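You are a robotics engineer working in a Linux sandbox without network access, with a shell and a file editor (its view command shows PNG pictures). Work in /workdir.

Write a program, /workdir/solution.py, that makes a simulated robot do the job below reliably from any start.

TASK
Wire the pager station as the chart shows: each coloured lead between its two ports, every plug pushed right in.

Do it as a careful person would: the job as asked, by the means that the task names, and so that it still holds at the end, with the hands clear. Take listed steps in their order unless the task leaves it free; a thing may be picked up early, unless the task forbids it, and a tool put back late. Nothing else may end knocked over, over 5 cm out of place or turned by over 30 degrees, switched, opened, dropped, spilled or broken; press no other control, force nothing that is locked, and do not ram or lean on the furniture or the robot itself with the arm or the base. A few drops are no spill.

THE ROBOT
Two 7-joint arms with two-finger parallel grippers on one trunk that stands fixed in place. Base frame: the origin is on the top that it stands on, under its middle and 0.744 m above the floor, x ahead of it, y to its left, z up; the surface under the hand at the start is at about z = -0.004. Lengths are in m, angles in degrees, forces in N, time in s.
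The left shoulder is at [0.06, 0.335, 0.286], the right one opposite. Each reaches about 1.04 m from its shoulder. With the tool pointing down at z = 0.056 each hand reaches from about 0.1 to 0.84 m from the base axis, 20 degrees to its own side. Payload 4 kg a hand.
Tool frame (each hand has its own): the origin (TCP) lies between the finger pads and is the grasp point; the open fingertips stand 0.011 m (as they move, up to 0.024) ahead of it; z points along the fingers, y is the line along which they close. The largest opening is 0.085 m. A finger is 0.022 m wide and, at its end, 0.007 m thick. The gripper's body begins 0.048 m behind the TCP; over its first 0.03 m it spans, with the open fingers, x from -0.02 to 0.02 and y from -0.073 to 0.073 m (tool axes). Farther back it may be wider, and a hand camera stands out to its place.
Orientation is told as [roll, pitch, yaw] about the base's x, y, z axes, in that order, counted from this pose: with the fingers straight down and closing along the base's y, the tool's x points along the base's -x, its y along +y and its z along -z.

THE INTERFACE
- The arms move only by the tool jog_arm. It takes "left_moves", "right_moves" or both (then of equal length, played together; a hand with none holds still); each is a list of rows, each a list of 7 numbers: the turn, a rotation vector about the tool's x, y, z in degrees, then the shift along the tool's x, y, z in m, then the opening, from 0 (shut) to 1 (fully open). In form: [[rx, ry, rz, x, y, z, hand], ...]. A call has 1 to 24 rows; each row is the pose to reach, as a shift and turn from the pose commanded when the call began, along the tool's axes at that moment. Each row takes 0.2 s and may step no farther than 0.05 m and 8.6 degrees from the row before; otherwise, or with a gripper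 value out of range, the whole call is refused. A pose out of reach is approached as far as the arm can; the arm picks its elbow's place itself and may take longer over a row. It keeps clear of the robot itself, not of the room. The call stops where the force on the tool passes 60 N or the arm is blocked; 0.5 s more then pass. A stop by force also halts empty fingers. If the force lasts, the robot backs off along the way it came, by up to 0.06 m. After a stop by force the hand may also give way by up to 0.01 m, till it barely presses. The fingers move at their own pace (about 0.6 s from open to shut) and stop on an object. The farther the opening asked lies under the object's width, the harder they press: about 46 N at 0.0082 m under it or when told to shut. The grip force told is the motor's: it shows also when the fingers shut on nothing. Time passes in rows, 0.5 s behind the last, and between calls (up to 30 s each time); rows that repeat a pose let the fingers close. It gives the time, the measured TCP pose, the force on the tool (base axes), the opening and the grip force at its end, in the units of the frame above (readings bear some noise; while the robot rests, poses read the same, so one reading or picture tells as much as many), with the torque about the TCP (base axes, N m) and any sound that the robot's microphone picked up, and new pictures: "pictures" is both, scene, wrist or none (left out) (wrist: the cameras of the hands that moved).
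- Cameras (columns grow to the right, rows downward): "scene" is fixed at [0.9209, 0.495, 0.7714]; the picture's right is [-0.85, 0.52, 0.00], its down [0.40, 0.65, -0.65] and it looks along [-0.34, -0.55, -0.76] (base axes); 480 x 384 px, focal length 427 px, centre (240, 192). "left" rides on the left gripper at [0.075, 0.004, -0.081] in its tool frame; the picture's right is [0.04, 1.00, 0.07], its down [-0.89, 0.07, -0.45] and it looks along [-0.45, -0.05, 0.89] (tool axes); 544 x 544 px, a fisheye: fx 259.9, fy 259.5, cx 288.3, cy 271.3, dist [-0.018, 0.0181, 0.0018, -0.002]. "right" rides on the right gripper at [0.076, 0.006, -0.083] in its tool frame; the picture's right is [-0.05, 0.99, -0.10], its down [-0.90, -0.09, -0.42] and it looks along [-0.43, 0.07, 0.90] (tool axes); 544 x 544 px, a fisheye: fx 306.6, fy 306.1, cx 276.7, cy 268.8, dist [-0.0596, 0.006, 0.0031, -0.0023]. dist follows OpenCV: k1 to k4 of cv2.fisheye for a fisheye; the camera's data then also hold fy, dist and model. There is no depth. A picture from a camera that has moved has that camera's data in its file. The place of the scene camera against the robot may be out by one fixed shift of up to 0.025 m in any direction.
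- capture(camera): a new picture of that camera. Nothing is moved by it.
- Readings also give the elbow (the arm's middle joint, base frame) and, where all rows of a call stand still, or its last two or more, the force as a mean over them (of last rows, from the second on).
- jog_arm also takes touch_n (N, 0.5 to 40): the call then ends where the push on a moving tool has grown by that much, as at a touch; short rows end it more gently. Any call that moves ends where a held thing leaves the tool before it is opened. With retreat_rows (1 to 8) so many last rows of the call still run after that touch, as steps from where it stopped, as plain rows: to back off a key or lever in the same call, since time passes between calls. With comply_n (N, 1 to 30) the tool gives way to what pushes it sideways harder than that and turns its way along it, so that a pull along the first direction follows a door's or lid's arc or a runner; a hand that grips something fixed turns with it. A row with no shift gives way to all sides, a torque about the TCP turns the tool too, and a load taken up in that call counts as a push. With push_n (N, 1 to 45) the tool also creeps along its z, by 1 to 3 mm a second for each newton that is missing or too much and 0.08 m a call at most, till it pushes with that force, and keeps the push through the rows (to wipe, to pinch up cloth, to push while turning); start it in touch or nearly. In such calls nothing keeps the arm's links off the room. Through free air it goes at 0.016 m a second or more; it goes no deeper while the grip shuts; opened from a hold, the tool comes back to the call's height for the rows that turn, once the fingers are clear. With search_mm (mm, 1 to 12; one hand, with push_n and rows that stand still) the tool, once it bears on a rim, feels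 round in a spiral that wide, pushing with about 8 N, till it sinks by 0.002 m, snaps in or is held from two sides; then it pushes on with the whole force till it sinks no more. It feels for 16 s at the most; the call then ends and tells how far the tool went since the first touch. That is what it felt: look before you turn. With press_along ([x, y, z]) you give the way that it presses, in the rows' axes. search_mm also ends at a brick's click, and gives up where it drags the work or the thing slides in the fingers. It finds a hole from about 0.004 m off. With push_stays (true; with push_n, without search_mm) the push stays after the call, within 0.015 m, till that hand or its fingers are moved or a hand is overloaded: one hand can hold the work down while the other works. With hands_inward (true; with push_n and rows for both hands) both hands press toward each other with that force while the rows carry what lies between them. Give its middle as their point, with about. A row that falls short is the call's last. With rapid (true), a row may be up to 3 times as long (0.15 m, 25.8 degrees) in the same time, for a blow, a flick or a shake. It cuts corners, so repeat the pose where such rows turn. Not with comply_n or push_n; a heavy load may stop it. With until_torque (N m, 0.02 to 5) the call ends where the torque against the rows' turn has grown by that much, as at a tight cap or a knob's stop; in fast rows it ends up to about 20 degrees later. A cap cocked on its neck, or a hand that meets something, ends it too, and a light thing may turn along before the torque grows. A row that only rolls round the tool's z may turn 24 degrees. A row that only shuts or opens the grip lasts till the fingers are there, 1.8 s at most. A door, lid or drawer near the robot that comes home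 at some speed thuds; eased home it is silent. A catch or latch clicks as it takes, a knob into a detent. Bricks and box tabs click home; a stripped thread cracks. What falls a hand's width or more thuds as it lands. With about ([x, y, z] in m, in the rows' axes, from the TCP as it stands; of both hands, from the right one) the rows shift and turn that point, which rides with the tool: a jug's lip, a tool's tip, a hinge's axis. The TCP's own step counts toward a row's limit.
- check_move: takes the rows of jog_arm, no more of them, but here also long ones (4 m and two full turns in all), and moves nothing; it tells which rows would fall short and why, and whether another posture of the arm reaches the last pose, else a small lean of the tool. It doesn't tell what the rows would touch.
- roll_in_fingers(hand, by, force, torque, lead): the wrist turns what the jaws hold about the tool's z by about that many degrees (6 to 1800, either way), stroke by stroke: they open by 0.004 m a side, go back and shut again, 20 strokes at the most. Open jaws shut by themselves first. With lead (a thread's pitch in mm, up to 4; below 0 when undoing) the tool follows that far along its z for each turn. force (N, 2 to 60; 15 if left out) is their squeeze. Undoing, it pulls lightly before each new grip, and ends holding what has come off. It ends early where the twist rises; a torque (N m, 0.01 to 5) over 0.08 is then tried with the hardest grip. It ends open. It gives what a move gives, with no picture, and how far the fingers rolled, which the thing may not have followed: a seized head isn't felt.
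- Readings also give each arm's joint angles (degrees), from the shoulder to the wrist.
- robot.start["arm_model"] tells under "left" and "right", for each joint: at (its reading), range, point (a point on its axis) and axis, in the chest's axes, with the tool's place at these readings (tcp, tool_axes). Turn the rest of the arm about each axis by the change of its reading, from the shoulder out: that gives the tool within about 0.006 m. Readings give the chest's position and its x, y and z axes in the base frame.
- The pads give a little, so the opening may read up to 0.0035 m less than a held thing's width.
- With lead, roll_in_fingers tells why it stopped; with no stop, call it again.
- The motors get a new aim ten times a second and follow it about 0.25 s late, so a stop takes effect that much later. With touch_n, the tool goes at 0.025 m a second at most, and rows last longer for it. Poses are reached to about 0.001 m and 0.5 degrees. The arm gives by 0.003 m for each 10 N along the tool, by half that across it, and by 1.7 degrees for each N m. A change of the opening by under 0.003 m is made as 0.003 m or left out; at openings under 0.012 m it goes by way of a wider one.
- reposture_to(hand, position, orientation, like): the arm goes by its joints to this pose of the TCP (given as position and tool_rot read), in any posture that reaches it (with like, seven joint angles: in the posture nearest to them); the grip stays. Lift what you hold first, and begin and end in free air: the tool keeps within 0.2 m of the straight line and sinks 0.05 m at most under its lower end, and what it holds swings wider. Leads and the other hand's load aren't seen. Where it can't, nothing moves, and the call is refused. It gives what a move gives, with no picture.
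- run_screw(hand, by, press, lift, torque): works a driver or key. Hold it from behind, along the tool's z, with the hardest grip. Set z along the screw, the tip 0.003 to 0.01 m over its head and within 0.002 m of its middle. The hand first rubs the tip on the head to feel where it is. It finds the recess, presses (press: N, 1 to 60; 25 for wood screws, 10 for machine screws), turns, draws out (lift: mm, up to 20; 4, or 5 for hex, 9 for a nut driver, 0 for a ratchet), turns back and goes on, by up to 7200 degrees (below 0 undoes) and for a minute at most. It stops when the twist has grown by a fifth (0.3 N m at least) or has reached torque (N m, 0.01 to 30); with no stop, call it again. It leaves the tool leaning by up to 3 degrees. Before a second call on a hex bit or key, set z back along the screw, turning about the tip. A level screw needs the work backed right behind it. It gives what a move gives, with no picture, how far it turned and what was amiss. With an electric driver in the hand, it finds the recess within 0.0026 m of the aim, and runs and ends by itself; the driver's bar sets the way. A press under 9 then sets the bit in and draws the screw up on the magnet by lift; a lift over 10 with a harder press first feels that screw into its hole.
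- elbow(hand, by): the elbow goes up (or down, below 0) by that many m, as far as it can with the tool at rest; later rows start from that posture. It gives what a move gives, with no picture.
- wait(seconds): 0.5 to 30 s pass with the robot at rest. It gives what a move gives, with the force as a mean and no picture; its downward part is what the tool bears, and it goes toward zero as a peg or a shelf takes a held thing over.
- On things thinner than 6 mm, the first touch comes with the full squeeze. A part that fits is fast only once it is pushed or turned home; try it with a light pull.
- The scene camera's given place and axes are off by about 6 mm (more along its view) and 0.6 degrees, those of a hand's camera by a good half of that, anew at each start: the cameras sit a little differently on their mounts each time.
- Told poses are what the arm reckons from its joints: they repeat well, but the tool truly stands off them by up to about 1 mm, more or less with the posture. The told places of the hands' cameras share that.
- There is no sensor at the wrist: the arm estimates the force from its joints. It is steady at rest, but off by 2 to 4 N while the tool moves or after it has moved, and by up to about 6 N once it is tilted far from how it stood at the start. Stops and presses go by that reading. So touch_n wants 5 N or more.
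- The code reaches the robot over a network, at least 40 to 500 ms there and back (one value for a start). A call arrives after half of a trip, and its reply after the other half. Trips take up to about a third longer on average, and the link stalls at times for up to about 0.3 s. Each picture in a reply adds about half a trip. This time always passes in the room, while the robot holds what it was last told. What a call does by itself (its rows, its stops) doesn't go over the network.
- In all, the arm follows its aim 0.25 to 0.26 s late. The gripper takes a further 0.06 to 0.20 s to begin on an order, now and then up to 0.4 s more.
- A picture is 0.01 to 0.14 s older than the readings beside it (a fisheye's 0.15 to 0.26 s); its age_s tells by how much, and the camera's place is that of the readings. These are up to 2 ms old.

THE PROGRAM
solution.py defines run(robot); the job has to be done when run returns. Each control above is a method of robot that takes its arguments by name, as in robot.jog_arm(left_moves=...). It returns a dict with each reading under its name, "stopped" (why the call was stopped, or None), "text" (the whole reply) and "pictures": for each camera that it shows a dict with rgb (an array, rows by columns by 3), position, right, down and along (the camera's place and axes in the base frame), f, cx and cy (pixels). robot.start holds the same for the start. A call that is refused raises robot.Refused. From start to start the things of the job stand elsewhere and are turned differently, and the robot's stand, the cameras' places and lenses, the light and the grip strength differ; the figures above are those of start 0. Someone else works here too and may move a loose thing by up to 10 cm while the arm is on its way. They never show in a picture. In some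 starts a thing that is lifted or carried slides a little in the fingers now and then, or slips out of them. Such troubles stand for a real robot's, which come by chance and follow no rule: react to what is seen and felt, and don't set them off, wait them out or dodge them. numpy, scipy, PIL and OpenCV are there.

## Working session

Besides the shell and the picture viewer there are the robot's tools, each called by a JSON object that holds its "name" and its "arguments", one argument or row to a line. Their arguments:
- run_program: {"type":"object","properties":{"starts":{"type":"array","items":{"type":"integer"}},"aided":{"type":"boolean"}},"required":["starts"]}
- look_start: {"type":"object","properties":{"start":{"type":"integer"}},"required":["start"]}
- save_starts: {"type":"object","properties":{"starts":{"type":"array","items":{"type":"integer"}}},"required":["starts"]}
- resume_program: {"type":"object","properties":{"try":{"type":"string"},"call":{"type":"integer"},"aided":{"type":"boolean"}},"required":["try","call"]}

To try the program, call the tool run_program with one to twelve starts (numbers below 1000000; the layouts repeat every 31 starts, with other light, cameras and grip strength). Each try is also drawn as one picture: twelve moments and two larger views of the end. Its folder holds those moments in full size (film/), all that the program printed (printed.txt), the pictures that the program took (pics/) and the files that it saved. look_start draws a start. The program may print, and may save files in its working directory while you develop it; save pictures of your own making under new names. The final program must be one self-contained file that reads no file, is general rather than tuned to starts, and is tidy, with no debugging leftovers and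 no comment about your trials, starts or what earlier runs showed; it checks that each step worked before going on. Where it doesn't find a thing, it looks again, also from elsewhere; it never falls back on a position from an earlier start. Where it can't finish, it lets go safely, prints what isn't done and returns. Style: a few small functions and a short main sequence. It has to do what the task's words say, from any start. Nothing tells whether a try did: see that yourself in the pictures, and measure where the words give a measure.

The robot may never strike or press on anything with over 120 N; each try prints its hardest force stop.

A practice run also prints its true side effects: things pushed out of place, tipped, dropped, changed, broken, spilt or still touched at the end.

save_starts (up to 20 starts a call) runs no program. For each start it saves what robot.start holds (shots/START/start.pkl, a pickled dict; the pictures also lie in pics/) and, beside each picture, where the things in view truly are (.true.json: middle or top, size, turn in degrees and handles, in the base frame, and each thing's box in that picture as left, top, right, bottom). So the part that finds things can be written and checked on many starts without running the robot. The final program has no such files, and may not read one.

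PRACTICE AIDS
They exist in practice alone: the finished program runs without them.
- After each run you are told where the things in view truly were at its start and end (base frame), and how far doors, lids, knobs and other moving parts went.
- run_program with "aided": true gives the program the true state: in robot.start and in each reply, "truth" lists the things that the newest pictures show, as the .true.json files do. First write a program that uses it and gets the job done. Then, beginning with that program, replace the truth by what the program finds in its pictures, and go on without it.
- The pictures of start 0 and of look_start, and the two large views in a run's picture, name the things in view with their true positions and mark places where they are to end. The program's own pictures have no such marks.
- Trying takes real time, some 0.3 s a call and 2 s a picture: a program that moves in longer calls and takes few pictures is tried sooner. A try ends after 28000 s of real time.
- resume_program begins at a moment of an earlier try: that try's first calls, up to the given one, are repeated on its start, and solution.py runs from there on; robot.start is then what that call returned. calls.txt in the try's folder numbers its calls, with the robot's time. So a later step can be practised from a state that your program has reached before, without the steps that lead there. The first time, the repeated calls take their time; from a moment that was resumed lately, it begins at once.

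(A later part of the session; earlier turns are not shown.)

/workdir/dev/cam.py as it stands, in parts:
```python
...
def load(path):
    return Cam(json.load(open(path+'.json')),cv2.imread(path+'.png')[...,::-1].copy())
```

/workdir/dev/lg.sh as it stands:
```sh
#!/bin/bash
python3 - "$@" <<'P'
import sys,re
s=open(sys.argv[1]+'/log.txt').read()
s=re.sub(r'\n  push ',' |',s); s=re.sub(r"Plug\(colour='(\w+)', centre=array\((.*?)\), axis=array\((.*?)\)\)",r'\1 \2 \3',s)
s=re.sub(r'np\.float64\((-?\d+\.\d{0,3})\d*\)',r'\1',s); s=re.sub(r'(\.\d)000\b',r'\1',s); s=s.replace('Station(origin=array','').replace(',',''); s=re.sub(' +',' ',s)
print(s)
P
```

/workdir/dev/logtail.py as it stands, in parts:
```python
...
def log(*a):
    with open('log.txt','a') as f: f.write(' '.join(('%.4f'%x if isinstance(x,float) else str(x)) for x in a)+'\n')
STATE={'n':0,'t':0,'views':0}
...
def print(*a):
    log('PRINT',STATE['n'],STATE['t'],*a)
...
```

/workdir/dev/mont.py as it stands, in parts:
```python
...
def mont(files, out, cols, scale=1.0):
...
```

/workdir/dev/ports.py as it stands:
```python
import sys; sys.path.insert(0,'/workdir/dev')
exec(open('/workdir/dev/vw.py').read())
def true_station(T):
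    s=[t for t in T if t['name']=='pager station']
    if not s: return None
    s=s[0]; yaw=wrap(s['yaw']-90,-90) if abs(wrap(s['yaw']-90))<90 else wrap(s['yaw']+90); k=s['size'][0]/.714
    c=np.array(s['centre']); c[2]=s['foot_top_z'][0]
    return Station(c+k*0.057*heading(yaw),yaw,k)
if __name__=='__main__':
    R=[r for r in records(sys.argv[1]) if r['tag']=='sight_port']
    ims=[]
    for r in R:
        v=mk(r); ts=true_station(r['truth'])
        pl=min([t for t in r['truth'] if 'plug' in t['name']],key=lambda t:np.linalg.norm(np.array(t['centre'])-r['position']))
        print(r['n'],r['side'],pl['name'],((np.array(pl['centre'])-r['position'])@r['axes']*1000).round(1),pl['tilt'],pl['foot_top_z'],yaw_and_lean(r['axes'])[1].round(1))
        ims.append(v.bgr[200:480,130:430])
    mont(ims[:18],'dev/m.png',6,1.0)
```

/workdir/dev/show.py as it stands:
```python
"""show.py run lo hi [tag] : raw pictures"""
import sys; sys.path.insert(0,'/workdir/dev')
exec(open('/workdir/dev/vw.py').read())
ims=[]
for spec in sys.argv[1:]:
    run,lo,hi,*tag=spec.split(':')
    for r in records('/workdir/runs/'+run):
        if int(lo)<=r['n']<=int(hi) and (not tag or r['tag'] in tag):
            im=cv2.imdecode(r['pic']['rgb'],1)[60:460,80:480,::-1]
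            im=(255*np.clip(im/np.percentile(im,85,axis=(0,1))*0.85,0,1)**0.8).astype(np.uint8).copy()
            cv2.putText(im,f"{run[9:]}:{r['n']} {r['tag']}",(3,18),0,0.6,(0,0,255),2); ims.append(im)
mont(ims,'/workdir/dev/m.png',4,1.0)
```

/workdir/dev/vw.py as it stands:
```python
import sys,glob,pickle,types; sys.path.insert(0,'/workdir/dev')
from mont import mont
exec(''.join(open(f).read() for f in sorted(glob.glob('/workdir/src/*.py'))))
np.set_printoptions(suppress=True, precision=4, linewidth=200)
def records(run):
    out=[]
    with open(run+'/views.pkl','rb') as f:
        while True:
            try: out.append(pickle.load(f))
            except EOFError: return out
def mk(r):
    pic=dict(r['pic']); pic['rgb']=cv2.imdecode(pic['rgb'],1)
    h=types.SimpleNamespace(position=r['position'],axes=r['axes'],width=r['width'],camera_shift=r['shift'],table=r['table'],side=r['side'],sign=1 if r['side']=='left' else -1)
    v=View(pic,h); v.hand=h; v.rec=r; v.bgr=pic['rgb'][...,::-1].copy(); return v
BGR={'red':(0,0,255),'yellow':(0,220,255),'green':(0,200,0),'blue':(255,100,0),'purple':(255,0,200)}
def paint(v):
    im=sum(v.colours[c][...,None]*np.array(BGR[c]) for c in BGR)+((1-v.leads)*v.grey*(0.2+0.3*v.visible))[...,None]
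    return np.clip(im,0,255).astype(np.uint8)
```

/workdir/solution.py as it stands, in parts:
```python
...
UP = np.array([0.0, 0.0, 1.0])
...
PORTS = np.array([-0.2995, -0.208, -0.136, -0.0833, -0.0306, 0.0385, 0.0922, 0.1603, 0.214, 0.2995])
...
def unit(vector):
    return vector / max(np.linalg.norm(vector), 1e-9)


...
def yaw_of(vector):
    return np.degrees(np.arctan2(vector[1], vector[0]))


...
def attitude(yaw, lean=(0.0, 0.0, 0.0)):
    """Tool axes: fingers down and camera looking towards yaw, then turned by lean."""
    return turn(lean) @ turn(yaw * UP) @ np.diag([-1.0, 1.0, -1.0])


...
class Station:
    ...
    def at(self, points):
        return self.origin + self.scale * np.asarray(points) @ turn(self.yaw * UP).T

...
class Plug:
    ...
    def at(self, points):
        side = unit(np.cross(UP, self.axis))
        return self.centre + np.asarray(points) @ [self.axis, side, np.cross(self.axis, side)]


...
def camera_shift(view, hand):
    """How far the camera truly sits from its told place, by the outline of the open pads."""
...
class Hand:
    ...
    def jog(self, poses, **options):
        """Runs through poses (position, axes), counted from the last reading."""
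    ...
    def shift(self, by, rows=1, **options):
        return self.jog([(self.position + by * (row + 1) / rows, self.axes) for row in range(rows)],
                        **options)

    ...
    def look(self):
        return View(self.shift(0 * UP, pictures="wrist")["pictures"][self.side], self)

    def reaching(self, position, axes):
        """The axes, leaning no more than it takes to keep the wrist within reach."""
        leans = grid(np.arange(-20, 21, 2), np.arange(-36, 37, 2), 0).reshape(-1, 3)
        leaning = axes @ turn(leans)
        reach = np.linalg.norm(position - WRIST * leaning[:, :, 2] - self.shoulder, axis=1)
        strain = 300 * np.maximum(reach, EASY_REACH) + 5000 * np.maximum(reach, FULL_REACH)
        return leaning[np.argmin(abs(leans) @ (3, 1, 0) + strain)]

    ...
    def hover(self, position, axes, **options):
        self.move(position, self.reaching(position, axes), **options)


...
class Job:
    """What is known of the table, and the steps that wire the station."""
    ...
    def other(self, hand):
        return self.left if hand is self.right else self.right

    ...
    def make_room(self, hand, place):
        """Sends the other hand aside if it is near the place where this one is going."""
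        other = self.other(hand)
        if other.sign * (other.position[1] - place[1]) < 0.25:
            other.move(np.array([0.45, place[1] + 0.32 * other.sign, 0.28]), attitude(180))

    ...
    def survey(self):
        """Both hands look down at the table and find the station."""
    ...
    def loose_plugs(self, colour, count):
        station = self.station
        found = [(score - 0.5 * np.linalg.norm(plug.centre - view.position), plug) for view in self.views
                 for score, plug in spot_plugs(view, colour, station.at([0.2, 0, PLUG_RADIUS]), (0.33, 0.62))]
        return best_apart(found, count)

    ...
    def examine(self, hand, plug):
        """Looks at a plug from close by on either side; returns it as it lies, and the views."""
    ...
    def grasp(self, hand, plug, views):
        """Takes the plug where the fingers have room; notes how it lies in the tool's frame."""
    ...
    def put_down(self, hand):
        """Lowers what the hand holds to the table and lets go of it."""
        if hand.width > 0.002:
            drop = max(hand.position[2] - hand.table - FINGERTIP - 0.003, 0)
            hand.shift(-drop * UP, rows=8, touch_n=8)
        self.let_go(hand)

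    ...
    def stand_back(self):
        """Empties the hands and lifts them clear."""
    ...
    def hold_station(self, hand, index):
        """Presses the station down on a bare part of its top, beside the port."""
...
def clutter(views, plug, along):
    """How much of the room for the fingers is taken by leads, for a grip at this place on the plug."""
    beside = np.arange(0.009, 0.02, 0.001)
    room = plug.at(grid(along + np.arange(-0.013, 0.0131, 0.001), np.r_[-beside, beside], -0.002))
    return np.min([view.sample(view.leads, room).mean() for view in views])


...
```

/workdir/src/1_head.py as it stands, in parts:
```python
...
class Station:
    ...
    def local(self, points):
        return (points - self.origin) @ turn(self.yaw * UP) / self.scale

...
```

View /workdir/dev/m.png

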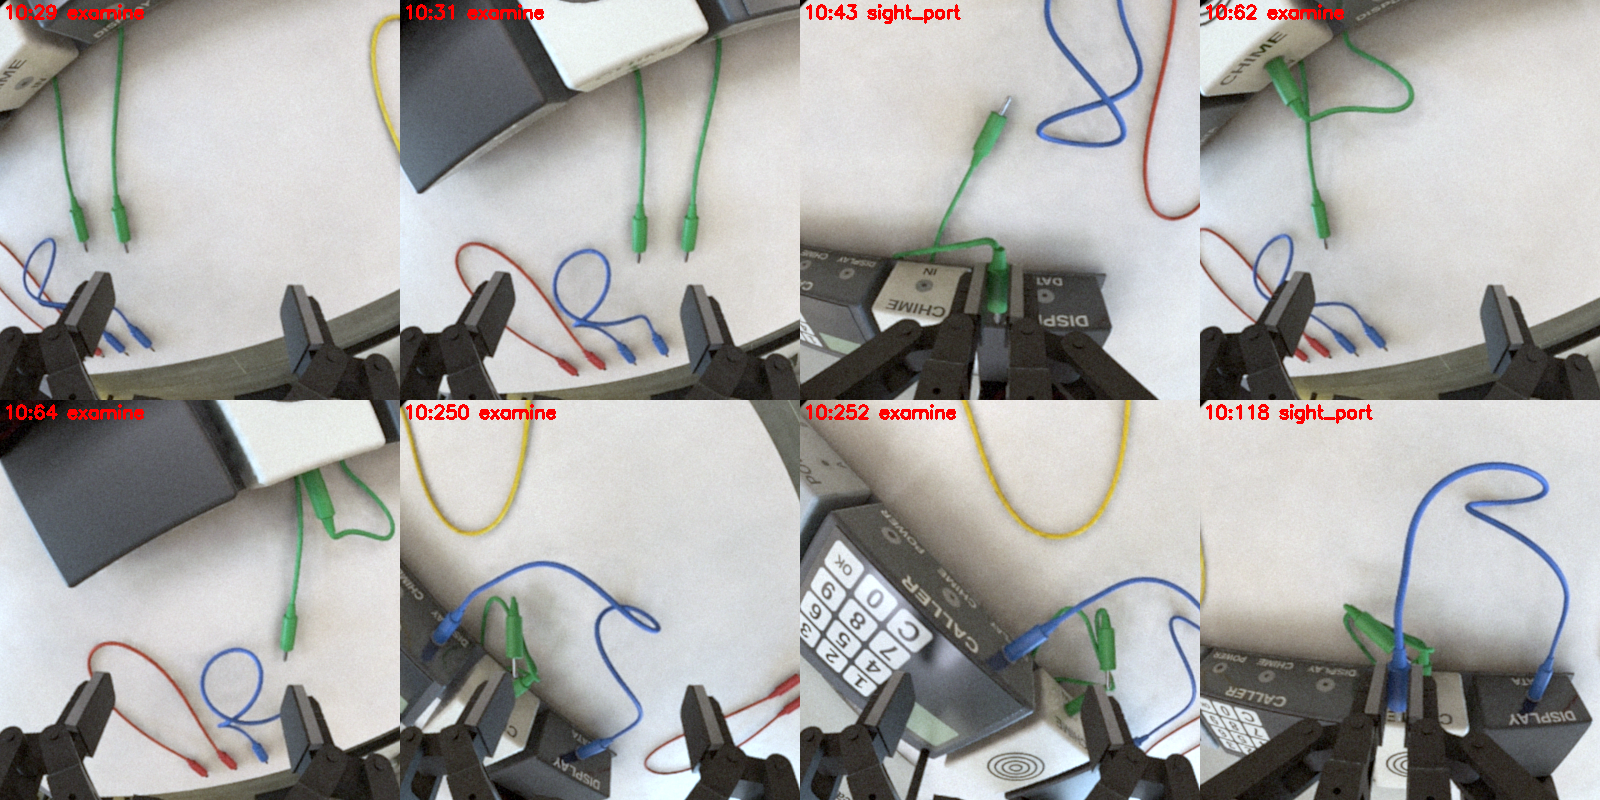

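```bash
cd /workdir && python3 - <<'E'
import sys; sys.path.insert(0,'/workdir/dev')
from ports import *
import json
ims=[]
for s in list(range(34))+[62,63]:
    T=[]
    for f in glob.glob(f'/workdir/shots/{s}/pics/*.true.json'):
        j=json.load(open(f)); T+= j if isinstance(j,list) else j.get('things',j)
    st=true_station(T); out={}
    if st is None: print(s,'no station'); out={1:1}
    else:
      for t in T:
        if 'lead' in t['name'] and 'corners' in t:
            x=st.local(np.array(t['corners']))[:,0].min(); c=st.local(np.array(t['centre']))
            if x<0.02 or c[0]<0.09: out[t['name'].split()[0]]=(round(float(x),3),c[:2].round(3).tolist(),round(t['top_z']-float(st.origin[2]),3))
      if out: print(s,out,[t['tilt'] for t in T if 'pager' in t['name']][0])
    if out:
        im=cv2.imread(glob.glob(f'/workdir/shots/{s}/pics/*scene.png')[0])[30:,80:]; im=(255*np.clip(im/np.percentile(im,90,axis=(0,1))*0.85,0,1)**0.8).astype(np.uint8).copy()
        cv2.putText(im,str(s),(3,18),0,0.6,(0,0,255),2); ims.append(im)
mont(ims,'dev/m.png',5,0.9)
E
```

```text
0 {'yellow': (-0.022, [0.051, 0.205], 0.007), 'purple': (0.007, [0.083, 0.264], 0.008)} 0
1 no station
2 no station
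4 no station
5 no station
6 {'red': (0.003, [0.076, -0.398], 0.017)} 0
8 no station
9 {'blue': (-0.017, [0.059, -0.285], 0.009), 'yellow': (-0.028, [0.045, 0.268], 0.008), 'purple': (0.009, [0.084, 0.324], 0.007)} 0
10 {'green': (-0.064, [0.013, -0.184], 0.008)} 0
12 {'blue': (-0.044, [0.033, -0.118], 0.008), 'yellow': (-0.041, [0.037, 0.161], 0.008), 'purple': (-0.036, [0.039, 0.352], 0.008)} 0
13 {'blue': (-0.008, [0.067, -0.184], 0.01)} 0
14 {'blue': (-0.022, [0.048, -0.165], 0.009), 'red': (-0.003, [0.066, -0.294], 0.009), 'yellow': (-0.001, [0.069, 0.136], 0.007)} 0
15 {'red': (0.009, [0.081, -0.287], 0.008)} 0
16 {'red': (0.007, [0.081, -0.366], 0.008), 'yellow': (0.005, [0.08, 0.138], 0.008)} 0
17 {'green': (-0.047, [0.025, -0.076], 0.009), 'red': (-0.004, [0.067, -0.264], 0.009), 'yellow': (-0.025, [0.047, 0.201], 0.007)} 0
18 no station
19 {'green': (0.012, [0.08, -0.044], 0.007), 'yellow': (-0.056, [0.017, 0.202], 0.008), 'purple': (-0.01, [0.064, 0.287], 0.008)} 0
21 {'green': (0.018, [0.09, -0.075], 0.01), 'yellow': (-0.013, [0.055, 0.267], 0.009)} 0
22 {'blue': (-0.062, [0.008, -0.153], 0.008), 'green': (0.017, [0.087, -0.148], 0.007)} 0
23 {'red': (0.016, [0.09, -0.3], 0.007), 'yellow': (0.016, [0.09, 0.236], 0.008), 'purple': (0.031, [0.081, 0.374], 0.042)} 0
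24 {'yellow': (-0.043, [0.024, 0.215], 0.016), 'purple': (-0.014, [0.06, 0.406], 0.007)} 0
25 {'blue': (-0.028, [0.051, -0.307], 0.008), 'green': (-0.004, [0.07, -0.1], 0.008), 'purple': (0.013, [0.088, 0.278], 0.008)} 0
26 {'blue': (-0.086, [-0.007, -0.229], 0.008)} 0
27 no station
28 {'blue': (-0.039, [0.037, -0.326], 0.014), 'yellow': (-0.02, [0.051, 0.246], 0.007)} 0
29 {'blue': (-0.007, [0.064, -0.161], 0.008)} 0
30 {'purple': (-0.0, [0.076, 0.379], 0.007)} 0
31 {'yellow': (-0.022, [0.051, 0.205], 0.007), 'purple': (0.007, [0.083, 0.264], 0.008)} 0
32 {'green': (0.011, [0.085, -0.205], 0.009), 'yellow': (-0.082, [-0.004, 0.114], 0.008)} 0
33 {'blue': (-0.028, [0.041, -0.061], 0.008), 'red': (0.007, [0.077, -0.285], 0.008), 'purple': (-0.049, [0.02, 0.088], 0.009)} 0
62 {'yellow': (-0.022, [0.051, 0.205], 0.007), 'purple': (0.007, [0.083, 0.264], 0.008)} 0
63 {'green': (0.011, [0.085, -0.205], 0.009), 'yellow': (-0.082, [-0.004, 0.114], 0.008)} 0
```

View /workdir/dev/m.png

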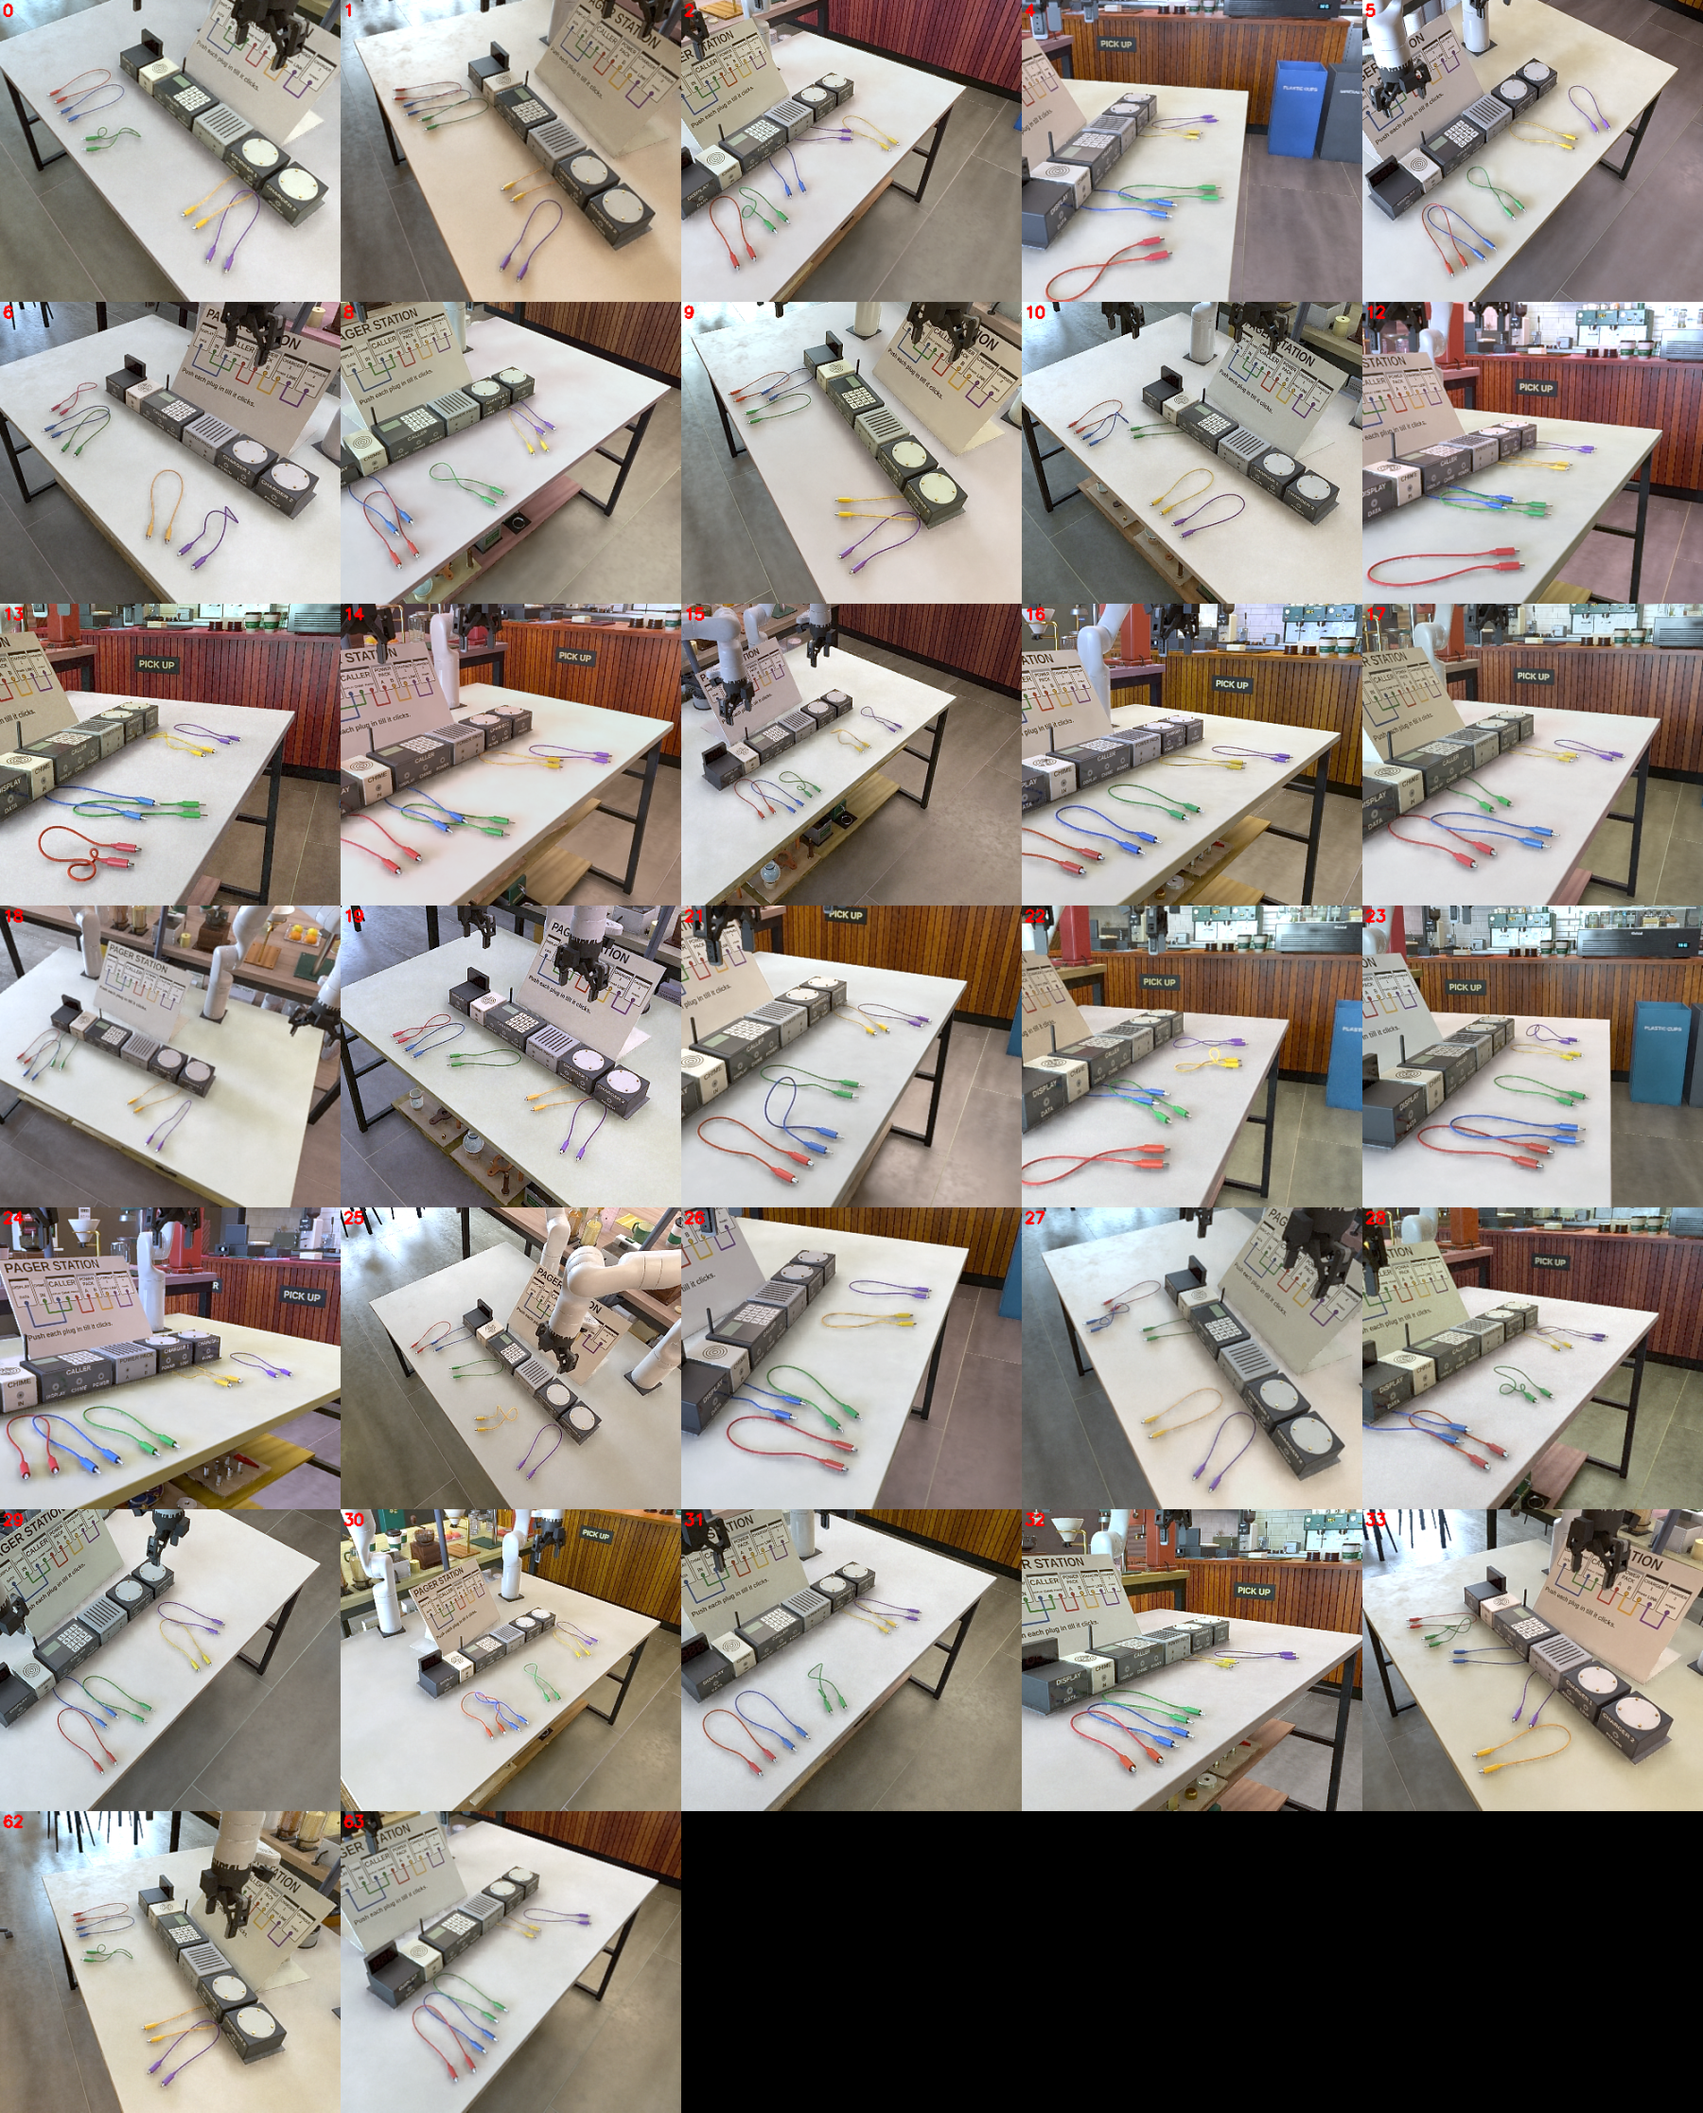

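```bash
cd /workdir && cat > dev/exp2.py <<'E'
def run(robot):
    job=Job(robot); job.survey()
    T=STATE['reply']['truth']+robot.start['truth']
    table=min(t['centre'][2] for t in T if 'plug' in t['name'])-0.0053
    for h in job.hands: h.table=table
    st=job.station; st.origin[2]=table
    lead=min([t for t in T if 'lead' in t['name']],key=lambda t:st.local(np.array(t['centre']))[0]); colour=lead['name'].split()[0]
    hand=job.left if colour in('yellow','purple') else job.right
    hand.hover(st.at([0.18, 0.2 * hand.sign, 0.09]), attitude(st.yaw+180)); hand.camera_shift=camera_shift(hand.look(),hand)
    job.chart=('blue', 'green', 'blue', 'green', 'red', 'red', 'yellow', 'yellow', 'purple', 'purple')
    plug=min(job.loose_plugs(colour,2),key=lambda p:clutter([job.views[hand is job.right]],p,0)); log(lead,plug)
    job.make_room(hand,plug.centre)
    plug,views=job.examine(hand,plug); job.grasp(hand,plug,views)
    u=st.local(plug.centre)[1]; job.hold_station(job.other(hand),int(np.argmin(abs(PORTS-(u-0.05*hand.sign)))))
    hand.shift(0.008*UP); f0=hand.force; s=''; d=unit(plug.axis+st.outward)
    for i in range(26):
        p=hand.position+0.008*d
        r=hand.jog([(p,hand.reaching(p,attitude(yaw_of(plug.axis))))]); f=-(hand.force-f0)@d; s+=' %.0f:%.0f%s'%(st.local(hand.position)[0]*1000,f,r.get('heard') or '')
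        if i%8==7: hand.look()
        if f>45 or r['stopped']: s+=str(r['stopped']); break
    log(s); print(colour,s)
    job.put_down(hand); job.stand_back(); job.survey()
E
cat src/*.py dev/logtail.py dev/exp2.py > solution.py
```

```text
(no output)
```

{"name": "run_program", "arguments": {
  "starts": [10,26,32,19],
  "aided": true
}}

```text
start 10: the program ran to its end; ended at 84 s after 58 calls; force stops 0; side effects: none; picture: runs/012_start10/film.png
truly, at the start (base frame, m): blue station lead middle [0.594, -0.309, 0.022]; blue station plug middle [0.692, -0.304, 0.005], turned 78.0 degrees; blue station plug middle [0.684, -0.343, 0.005], turned -101.0 degrees; green station lead middle [0.48, -0.161, 0.002]; green station plug middle [0.584, -0.216, 0.005], turned -127.0 degrees; green station plug middle [0.561, -0.247, 0.005], turned -125.0 degrees; red station lead middle [0.559, -0.392, 0.003]; red station plug middle [0.674, -0.381, 0.005], turned 83.0 degrees; red station plug middle [0.669, -0.422, 0.005], turned 83.0 degrees; yellow station lead middle [0.647, 0.034, 0.002]; yellow station plug middle [0.763, 0.036, 0.005], turned 78.0 degrees; yellow station plug middle [0.755, -0.004, 0.005], turned 78.0 degrees; purple station lead middle [0.675, 0.144, 0.002]; purple station plug middle [0.789, 0.123, 0.005], turned 66.0 degrees; purple station plug middle [0.773, 0.086, 0.005], turned 67.0 degrees; pager station middle [0.447, 0.031, 0.061], turned 79.0 degrees
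truly, at the end (base frame, m): blue station lead middle [0.594, -0.309, 0.022]; blue station plug middle [0.692, -0.304, 0.005], turned 78.0 degrees; blue station plug middle [0.684, -0.343, 0.005], turned -101.0 degrees; green station lead middle [0.578, -0.219, 0.002]; green station plug middle [0.754, -0.284, 0.005], turned 73.0 degrees; green station plug middle [0.567, -0.249, 0.005], turned -129.0 degrees; red station lead middle [0.559, -0.392, 0.003]; red station plug middle [0.674, -0.381, 0.005], turned 83.0 degrees; red station plug middle [0.669, -0.422, 0.005], turned 83.0 degrees; yellow station lead middle [0.647, 0.034, 0.002]; yellow station plug middle [0.763, 0.036, 0.005], turned 78.0 degrees; yellow station plug middle [0.755, -0.004, 0.005], turned 79.0 degrees; purple station lead middle [0.675, 0.144, 0.002]; purple station plug middle [0.789, 0.123, 0.005], turned 66.0 degrees; purple station plug middle [0.773, 0.086, 0.005], turned 67.0 degrees; pager station middle [0.46, 0.028, 0.061], turned 81.0 degrees

start 26: the program ran to its end; ended at 106 s after 59 calls; force stops 0; side effects: none; picture: runs/012_start26/film.png
truly, at the start (base frame, m): blue station lead middle [0.454, -0.278, -0.002]; blue station plug middle [0.569, -0.282, 0.001], turned -112.0 degrees; blue station plug middle [0.563, -0.321, 0.001], turned -100.0 degrees; green station lead middle [0.568, -0.239, 0.0]; green station plug middle [0.674, -0.287, 0.001], turned 53.0 degrees; green station plug middle [0.649, -0.321, 0.001], turned 51.0 degrees; red station lead middle [0.56, -0.373, -0.001]; red station plug middle [0.675, -0.367, 0.001], turned 80.0 degrees; red station plug middle [0.668, -0.407, 0.001], turned 80.0 degrees;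 yellow station lead middle [0.63, 0.029, -0.001]; yellow station plug middle [0.735, 0.073, 0.001], turned -75.0 degrees; yellow station plug middle [0.745, 0.035, 0.001], turned -75.0 degrees; purple station lead middle [0.66, 0.211, -0.001]; purple station plug middle [0.774, 0.224, 0.001], turned 84.0 degrees; purple station plug middle [0.77, 0.184, 0.001], turned 84.0 degrees; pager station middle [0.433, -0.053, 0.055], turned 83.0 degrees
truly, at the end (base frame, m): blue station lead middle [0.571, -0.291, -0.001]; blue station plug middle [0.581, -0.285, 0.001], turned -102.0 degrees; blue station plug middle [0.748, -0.344, 0.001], turned -101.0 degrees; green station lead middle [0.569, -0.237, -0.001]; green station plug middle [0.674, -0.287, 0.001], turned 53.0 degrees; green station plug middle [0.659, -0.305, 0.001], turned 61.0 degrees; red station lead middle [0.56, -0.37, -0.001]; red station plug middle [0.674, -0.366, 0.001], turned 77.0 degrees; red station plug middle [0.668, -0.407, 0.001], turned 80.0 degrees; yellow station lead middle [0.63, 0.029, -0.001]; yellow station plug middle [0.735, 0.073, 0.001], turned -75.0 degrees; yellow station plug middle [0.745, 0.035, 0.001], turned -75.0 degrees; purple station lead middle [0.66, 0.211, -0.001]; purple station plug middle [0.774, 0.224, 0.001], turned 84.0 degrees; purple station plug middle [0.77, 0.184, 0.001], turned 84.0 degrees; pager station middle [0.447, -0.056, 0.055], turned 85.0 degrees

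start 32: the program ran to its end; ended at 92 s after 51 calls; force stops 0; side effects: none; picture: runs/012_start32/film.png
truly, at the start (base frame, m): blue station lead middle [0.581, -0.26, -0.001]; blue station plug middle [0.698, -0.257, 0.002], turned -96.0 degrees; blue station plug middle [0.693, -0.296, 0.002], turned -96.0 degrees; green station lead middle [0.559, -0.187, 0.001]; green station plug middle [0.676, -0.173, 0.002], turned 85.0 degrees; green station plug middle [0.673, -0.213, 0.002], turned 85.0 degrees; red station lead middle [0.586, -0.317, 0.001]; red station plug middle [0.701, -0.339, 0.002], turned 63.0 degrees; red station plug middle [0.682, -0.377, 0.002], turned 63.0 degrees; yellow station lead middle [0.494, 0.131, -0.001]; yellow station plug middle [0.607, 0.149, 0.002], turned -91.0 degrees; yellow station plug middle [0.608, 0.111, 0.002], turned -89.0 degrees; purple station lead middle [0.613, 0.237, -0.001]; purple station plug middle [0.708, 0.3, 0.002], turned -64.0 degrees; purple station plug middle [0.726, 0.265, 0.002], turned -64.0 degrees; pager station middle [0.434, 0.023, 0.057], turned 86.0 degrees
truly, at the end (base frame, m): blue station lead middle [0.581, -0.259, -0.001]; blue station plug middle [0.698, -0.257, 0.002], turned -96.0 degrees; blue station plug middle [0.693, -0.296, 0.002], turned -96.0 degrees; green station lead middle [0.562, -0.19, 0.001]; green station plug middle [0.678, -0.174, 0.002], turned 82.0 degrees; green station plug middle [0.674, -0.213, 0.002], turned 88.0 degrees; red station lead middle [0.586, -0.317, 0.001]; red station plug middle [0.701, -0.339, 0.002], turned 63.0 degrees; red station plug middle [0.682, -0.377, 0.002], turned 63.0 degrees; yellow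 station lead middle [0.569, 0.132, -0.001]; yellow station plug middle [0.634, 0.145, 0.002], turned -85.0 degrees; yellow station plug middle [0.721, 0.112, 0.002], turned -99.0 degrees; purple station lead middle [0.622, 0.233, -0.001]; purple station plug middle [0.716, 0.305, 0.002], turned -58.0 degrees; purple station plug middle [0.728, 0.266, 0.002], turned -58.0 degrees; pager station middle [0.464, 0.019, 0.057], turned 81.0 degrees

start 19: the program ran to its end; ended at 97 s after 60 calls; force stops 0; side effects: none; picture: runs/012_start19/film.png
truly, at the start (base frame, m): blue station lead middle [0.612, -0.268, -0.005]; blue station plug middle [0.725, -0.237, -0.004], turned -85.0 degrees; blue station plug middle [0.729, -0.277, -0.004], turned -85.0 degrees; green station lead middle [0.555, -0.084, -0.006]; green station plug middle [0.662, -0.13, -0.003], turned -120.0 degrees; green station plug middle [0.642, -0.164, -0.004], turned -120.0 degrees; red station lead middle [0.614, -0.34, -0.005]; red station plug middle [0.725, -0.322, -0.003], turned 85.0 degrees; red station plug middle [0.722, -0.36, -0.004], turned -95.0 degrees; yellow station lead middle [0.475, 0.159, -0.006]; yellow station plug middle [0.59, 0.143, -0.003], turned 72.0 degrees; yellow station plug middle [0.578, 0.105, -0.003], turned 72.0 degrees; purple station lead middle [0.516, 0.247, -0.006]; purple station plug middle [0.614, 0.31, -0.003], turned 112.0 degrees; purple station plug middle [0.629, 0.272, -0.003], turned 111.0 degrees; pager station middle [0.415, -0.049, 0.054], turned 94.0 degrees
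truly, at the end (base frame, m): blue station lead middle [0.612, -0.268, -0.005]; blue station plug middle [0.725, -0.237, -0.004], turned -85.0 degrees; blue station plug middle [0.729, -0.277, -0.004], turned -85.0 degrees; green station lead middle [0.555, -0.084, -0.006]; green station plug middle [0.662, -0.13, -0.003], turned -120.0 degrees; green station plug middle [0.642, -0.164, -0.004], turned -120.0 degrees; red station lead middle [0.614, -0.34, -0.005]; red station plug middle [0.725, -0.322, -0.003], turned 85.0 degrees; red station plug middle [0.722, -0.36, -0.004], turned -95.0 degrees; yellow station lead middle [0.75, 0.164, -0.102]; yellow station plug middle [0.665, 0.094, -0.004], turned 126.0 degrees; purple station lead middle [0.516, 0.247, -0.006]; purple station plug middle [0.614, 0.31, -0.003], turned 111.0 degrees; purple station plug middle [0.629, 0.272, -0.003], turned 111.0 degrees; pager station middle [0.415, -0.049, 0.053], turned 94.0 degrees; wiring chart middle [0.2, -0.063, 0.124], turned 91.0 degrees
```

```bash
cd /workdir; for d in runs/012*; do echo $d; dev/lg.sh $d | grep -E '^(PRINT|survey|grasp)'; done; python3 dev/show.py $(for s in 10 26 32 19; do echo 012_start$s:8:999:run; done)
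```

```text
runs/012_start10
survey n 6 t 14.5 ([0.5024 0.0262 0. ]) yaw=-10.810 scale=0.987) []
grasp -0.0030 [0.0 0.0] green [-0.0032 0. 0.0198] [-1. -0. 0.] 0.0111
PRINT 50 67.8 green 127:7 130:14 135:19 142:19 150:21 157:21 164:20 173:20 180:22 188:22 195:22 204:23 211:23 219:22 226:23 235:22 244:21 251:22 259:21 267:21 275:22 283:22 289:24 299:22 304:25 312:26
survey n 58 t 83.8 ([ 0.5163 0.0235 -0.0003]) yaw=-8.680 scale=0.988) []
runs/012_start19
survey n 6 t 14.8 ([ 0.4763 -0.0369 0. ]) yaw=4.474 scale=0.966) []
grasp -0.0030 [0.0 0.0] yellow [-0.0033 -0. 0.0193] [-1. -0. -0.] 0.0113
PRINT 51 76.9 yellow 133:7 138:12 146:13 153:14 161:14 169:15 177:16 185:15 193:15 201:16 209:16 216:17 224:16 233:17 241:16 249:18 257:16 265:18 272:17 283:13 300:-0 309:-0 316:-1 324:-0 332:-1 341:-1
survey n 60 t 97.3 ([ 0.4733 -0.0409 -0.0093]) yaw=4.581 scale=0.999) []
runs/012_start26
survey n 6 t 16.1 ([ 0.4888 -0.058 0. ]) yaw=-6.931 scale=0.942) []
grasp -0.0030 [0.13 0.13] blue [-0.0025 0. 0.0219] [-1. 0. -0.] 0.0108
PRINT 50 85.2 blue 113:6 116:12 124:15 136:9 144:10 148:16 157:16 165:18 172:18 181:20 189:19 197:21 206:21 215:20 222:22 231:23 240:21 247:20 257:22 265:22 274:22 282:21 290:22 299:24 307:23 316:19
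survey n 59 t 105.8 ([ 0.5025 -0.0597 -0.0043]) yaw=-4.369 scale=0.958) []
runs/012_start32
survey n 6 t 15.9 ([0.4898 0.0218 0. ]) yaw=-4.134 scale=0.963) []
grasp -0.0030 [0.0 0.0] yellow [-0.0025 -0. 0.0201] [-1. -0. 0.0018] 0.0109
PRINT 43 72.9 yellow 117:8 120:16 126:19 134:21 142:21 150:20 157:23 166:23 174:22 183:21 192:21 199:23 207:23 214:24 220:27 228:26 233:32 234:32 238:31 237:10stopped in row 1 (left hand): the arm was blocked; the commanded pose is now the measured one
survey n 51 t 91.6 ([ 0.5183 0.011 -0.0033]) yaw=-9.239 scale=0.977) []
```

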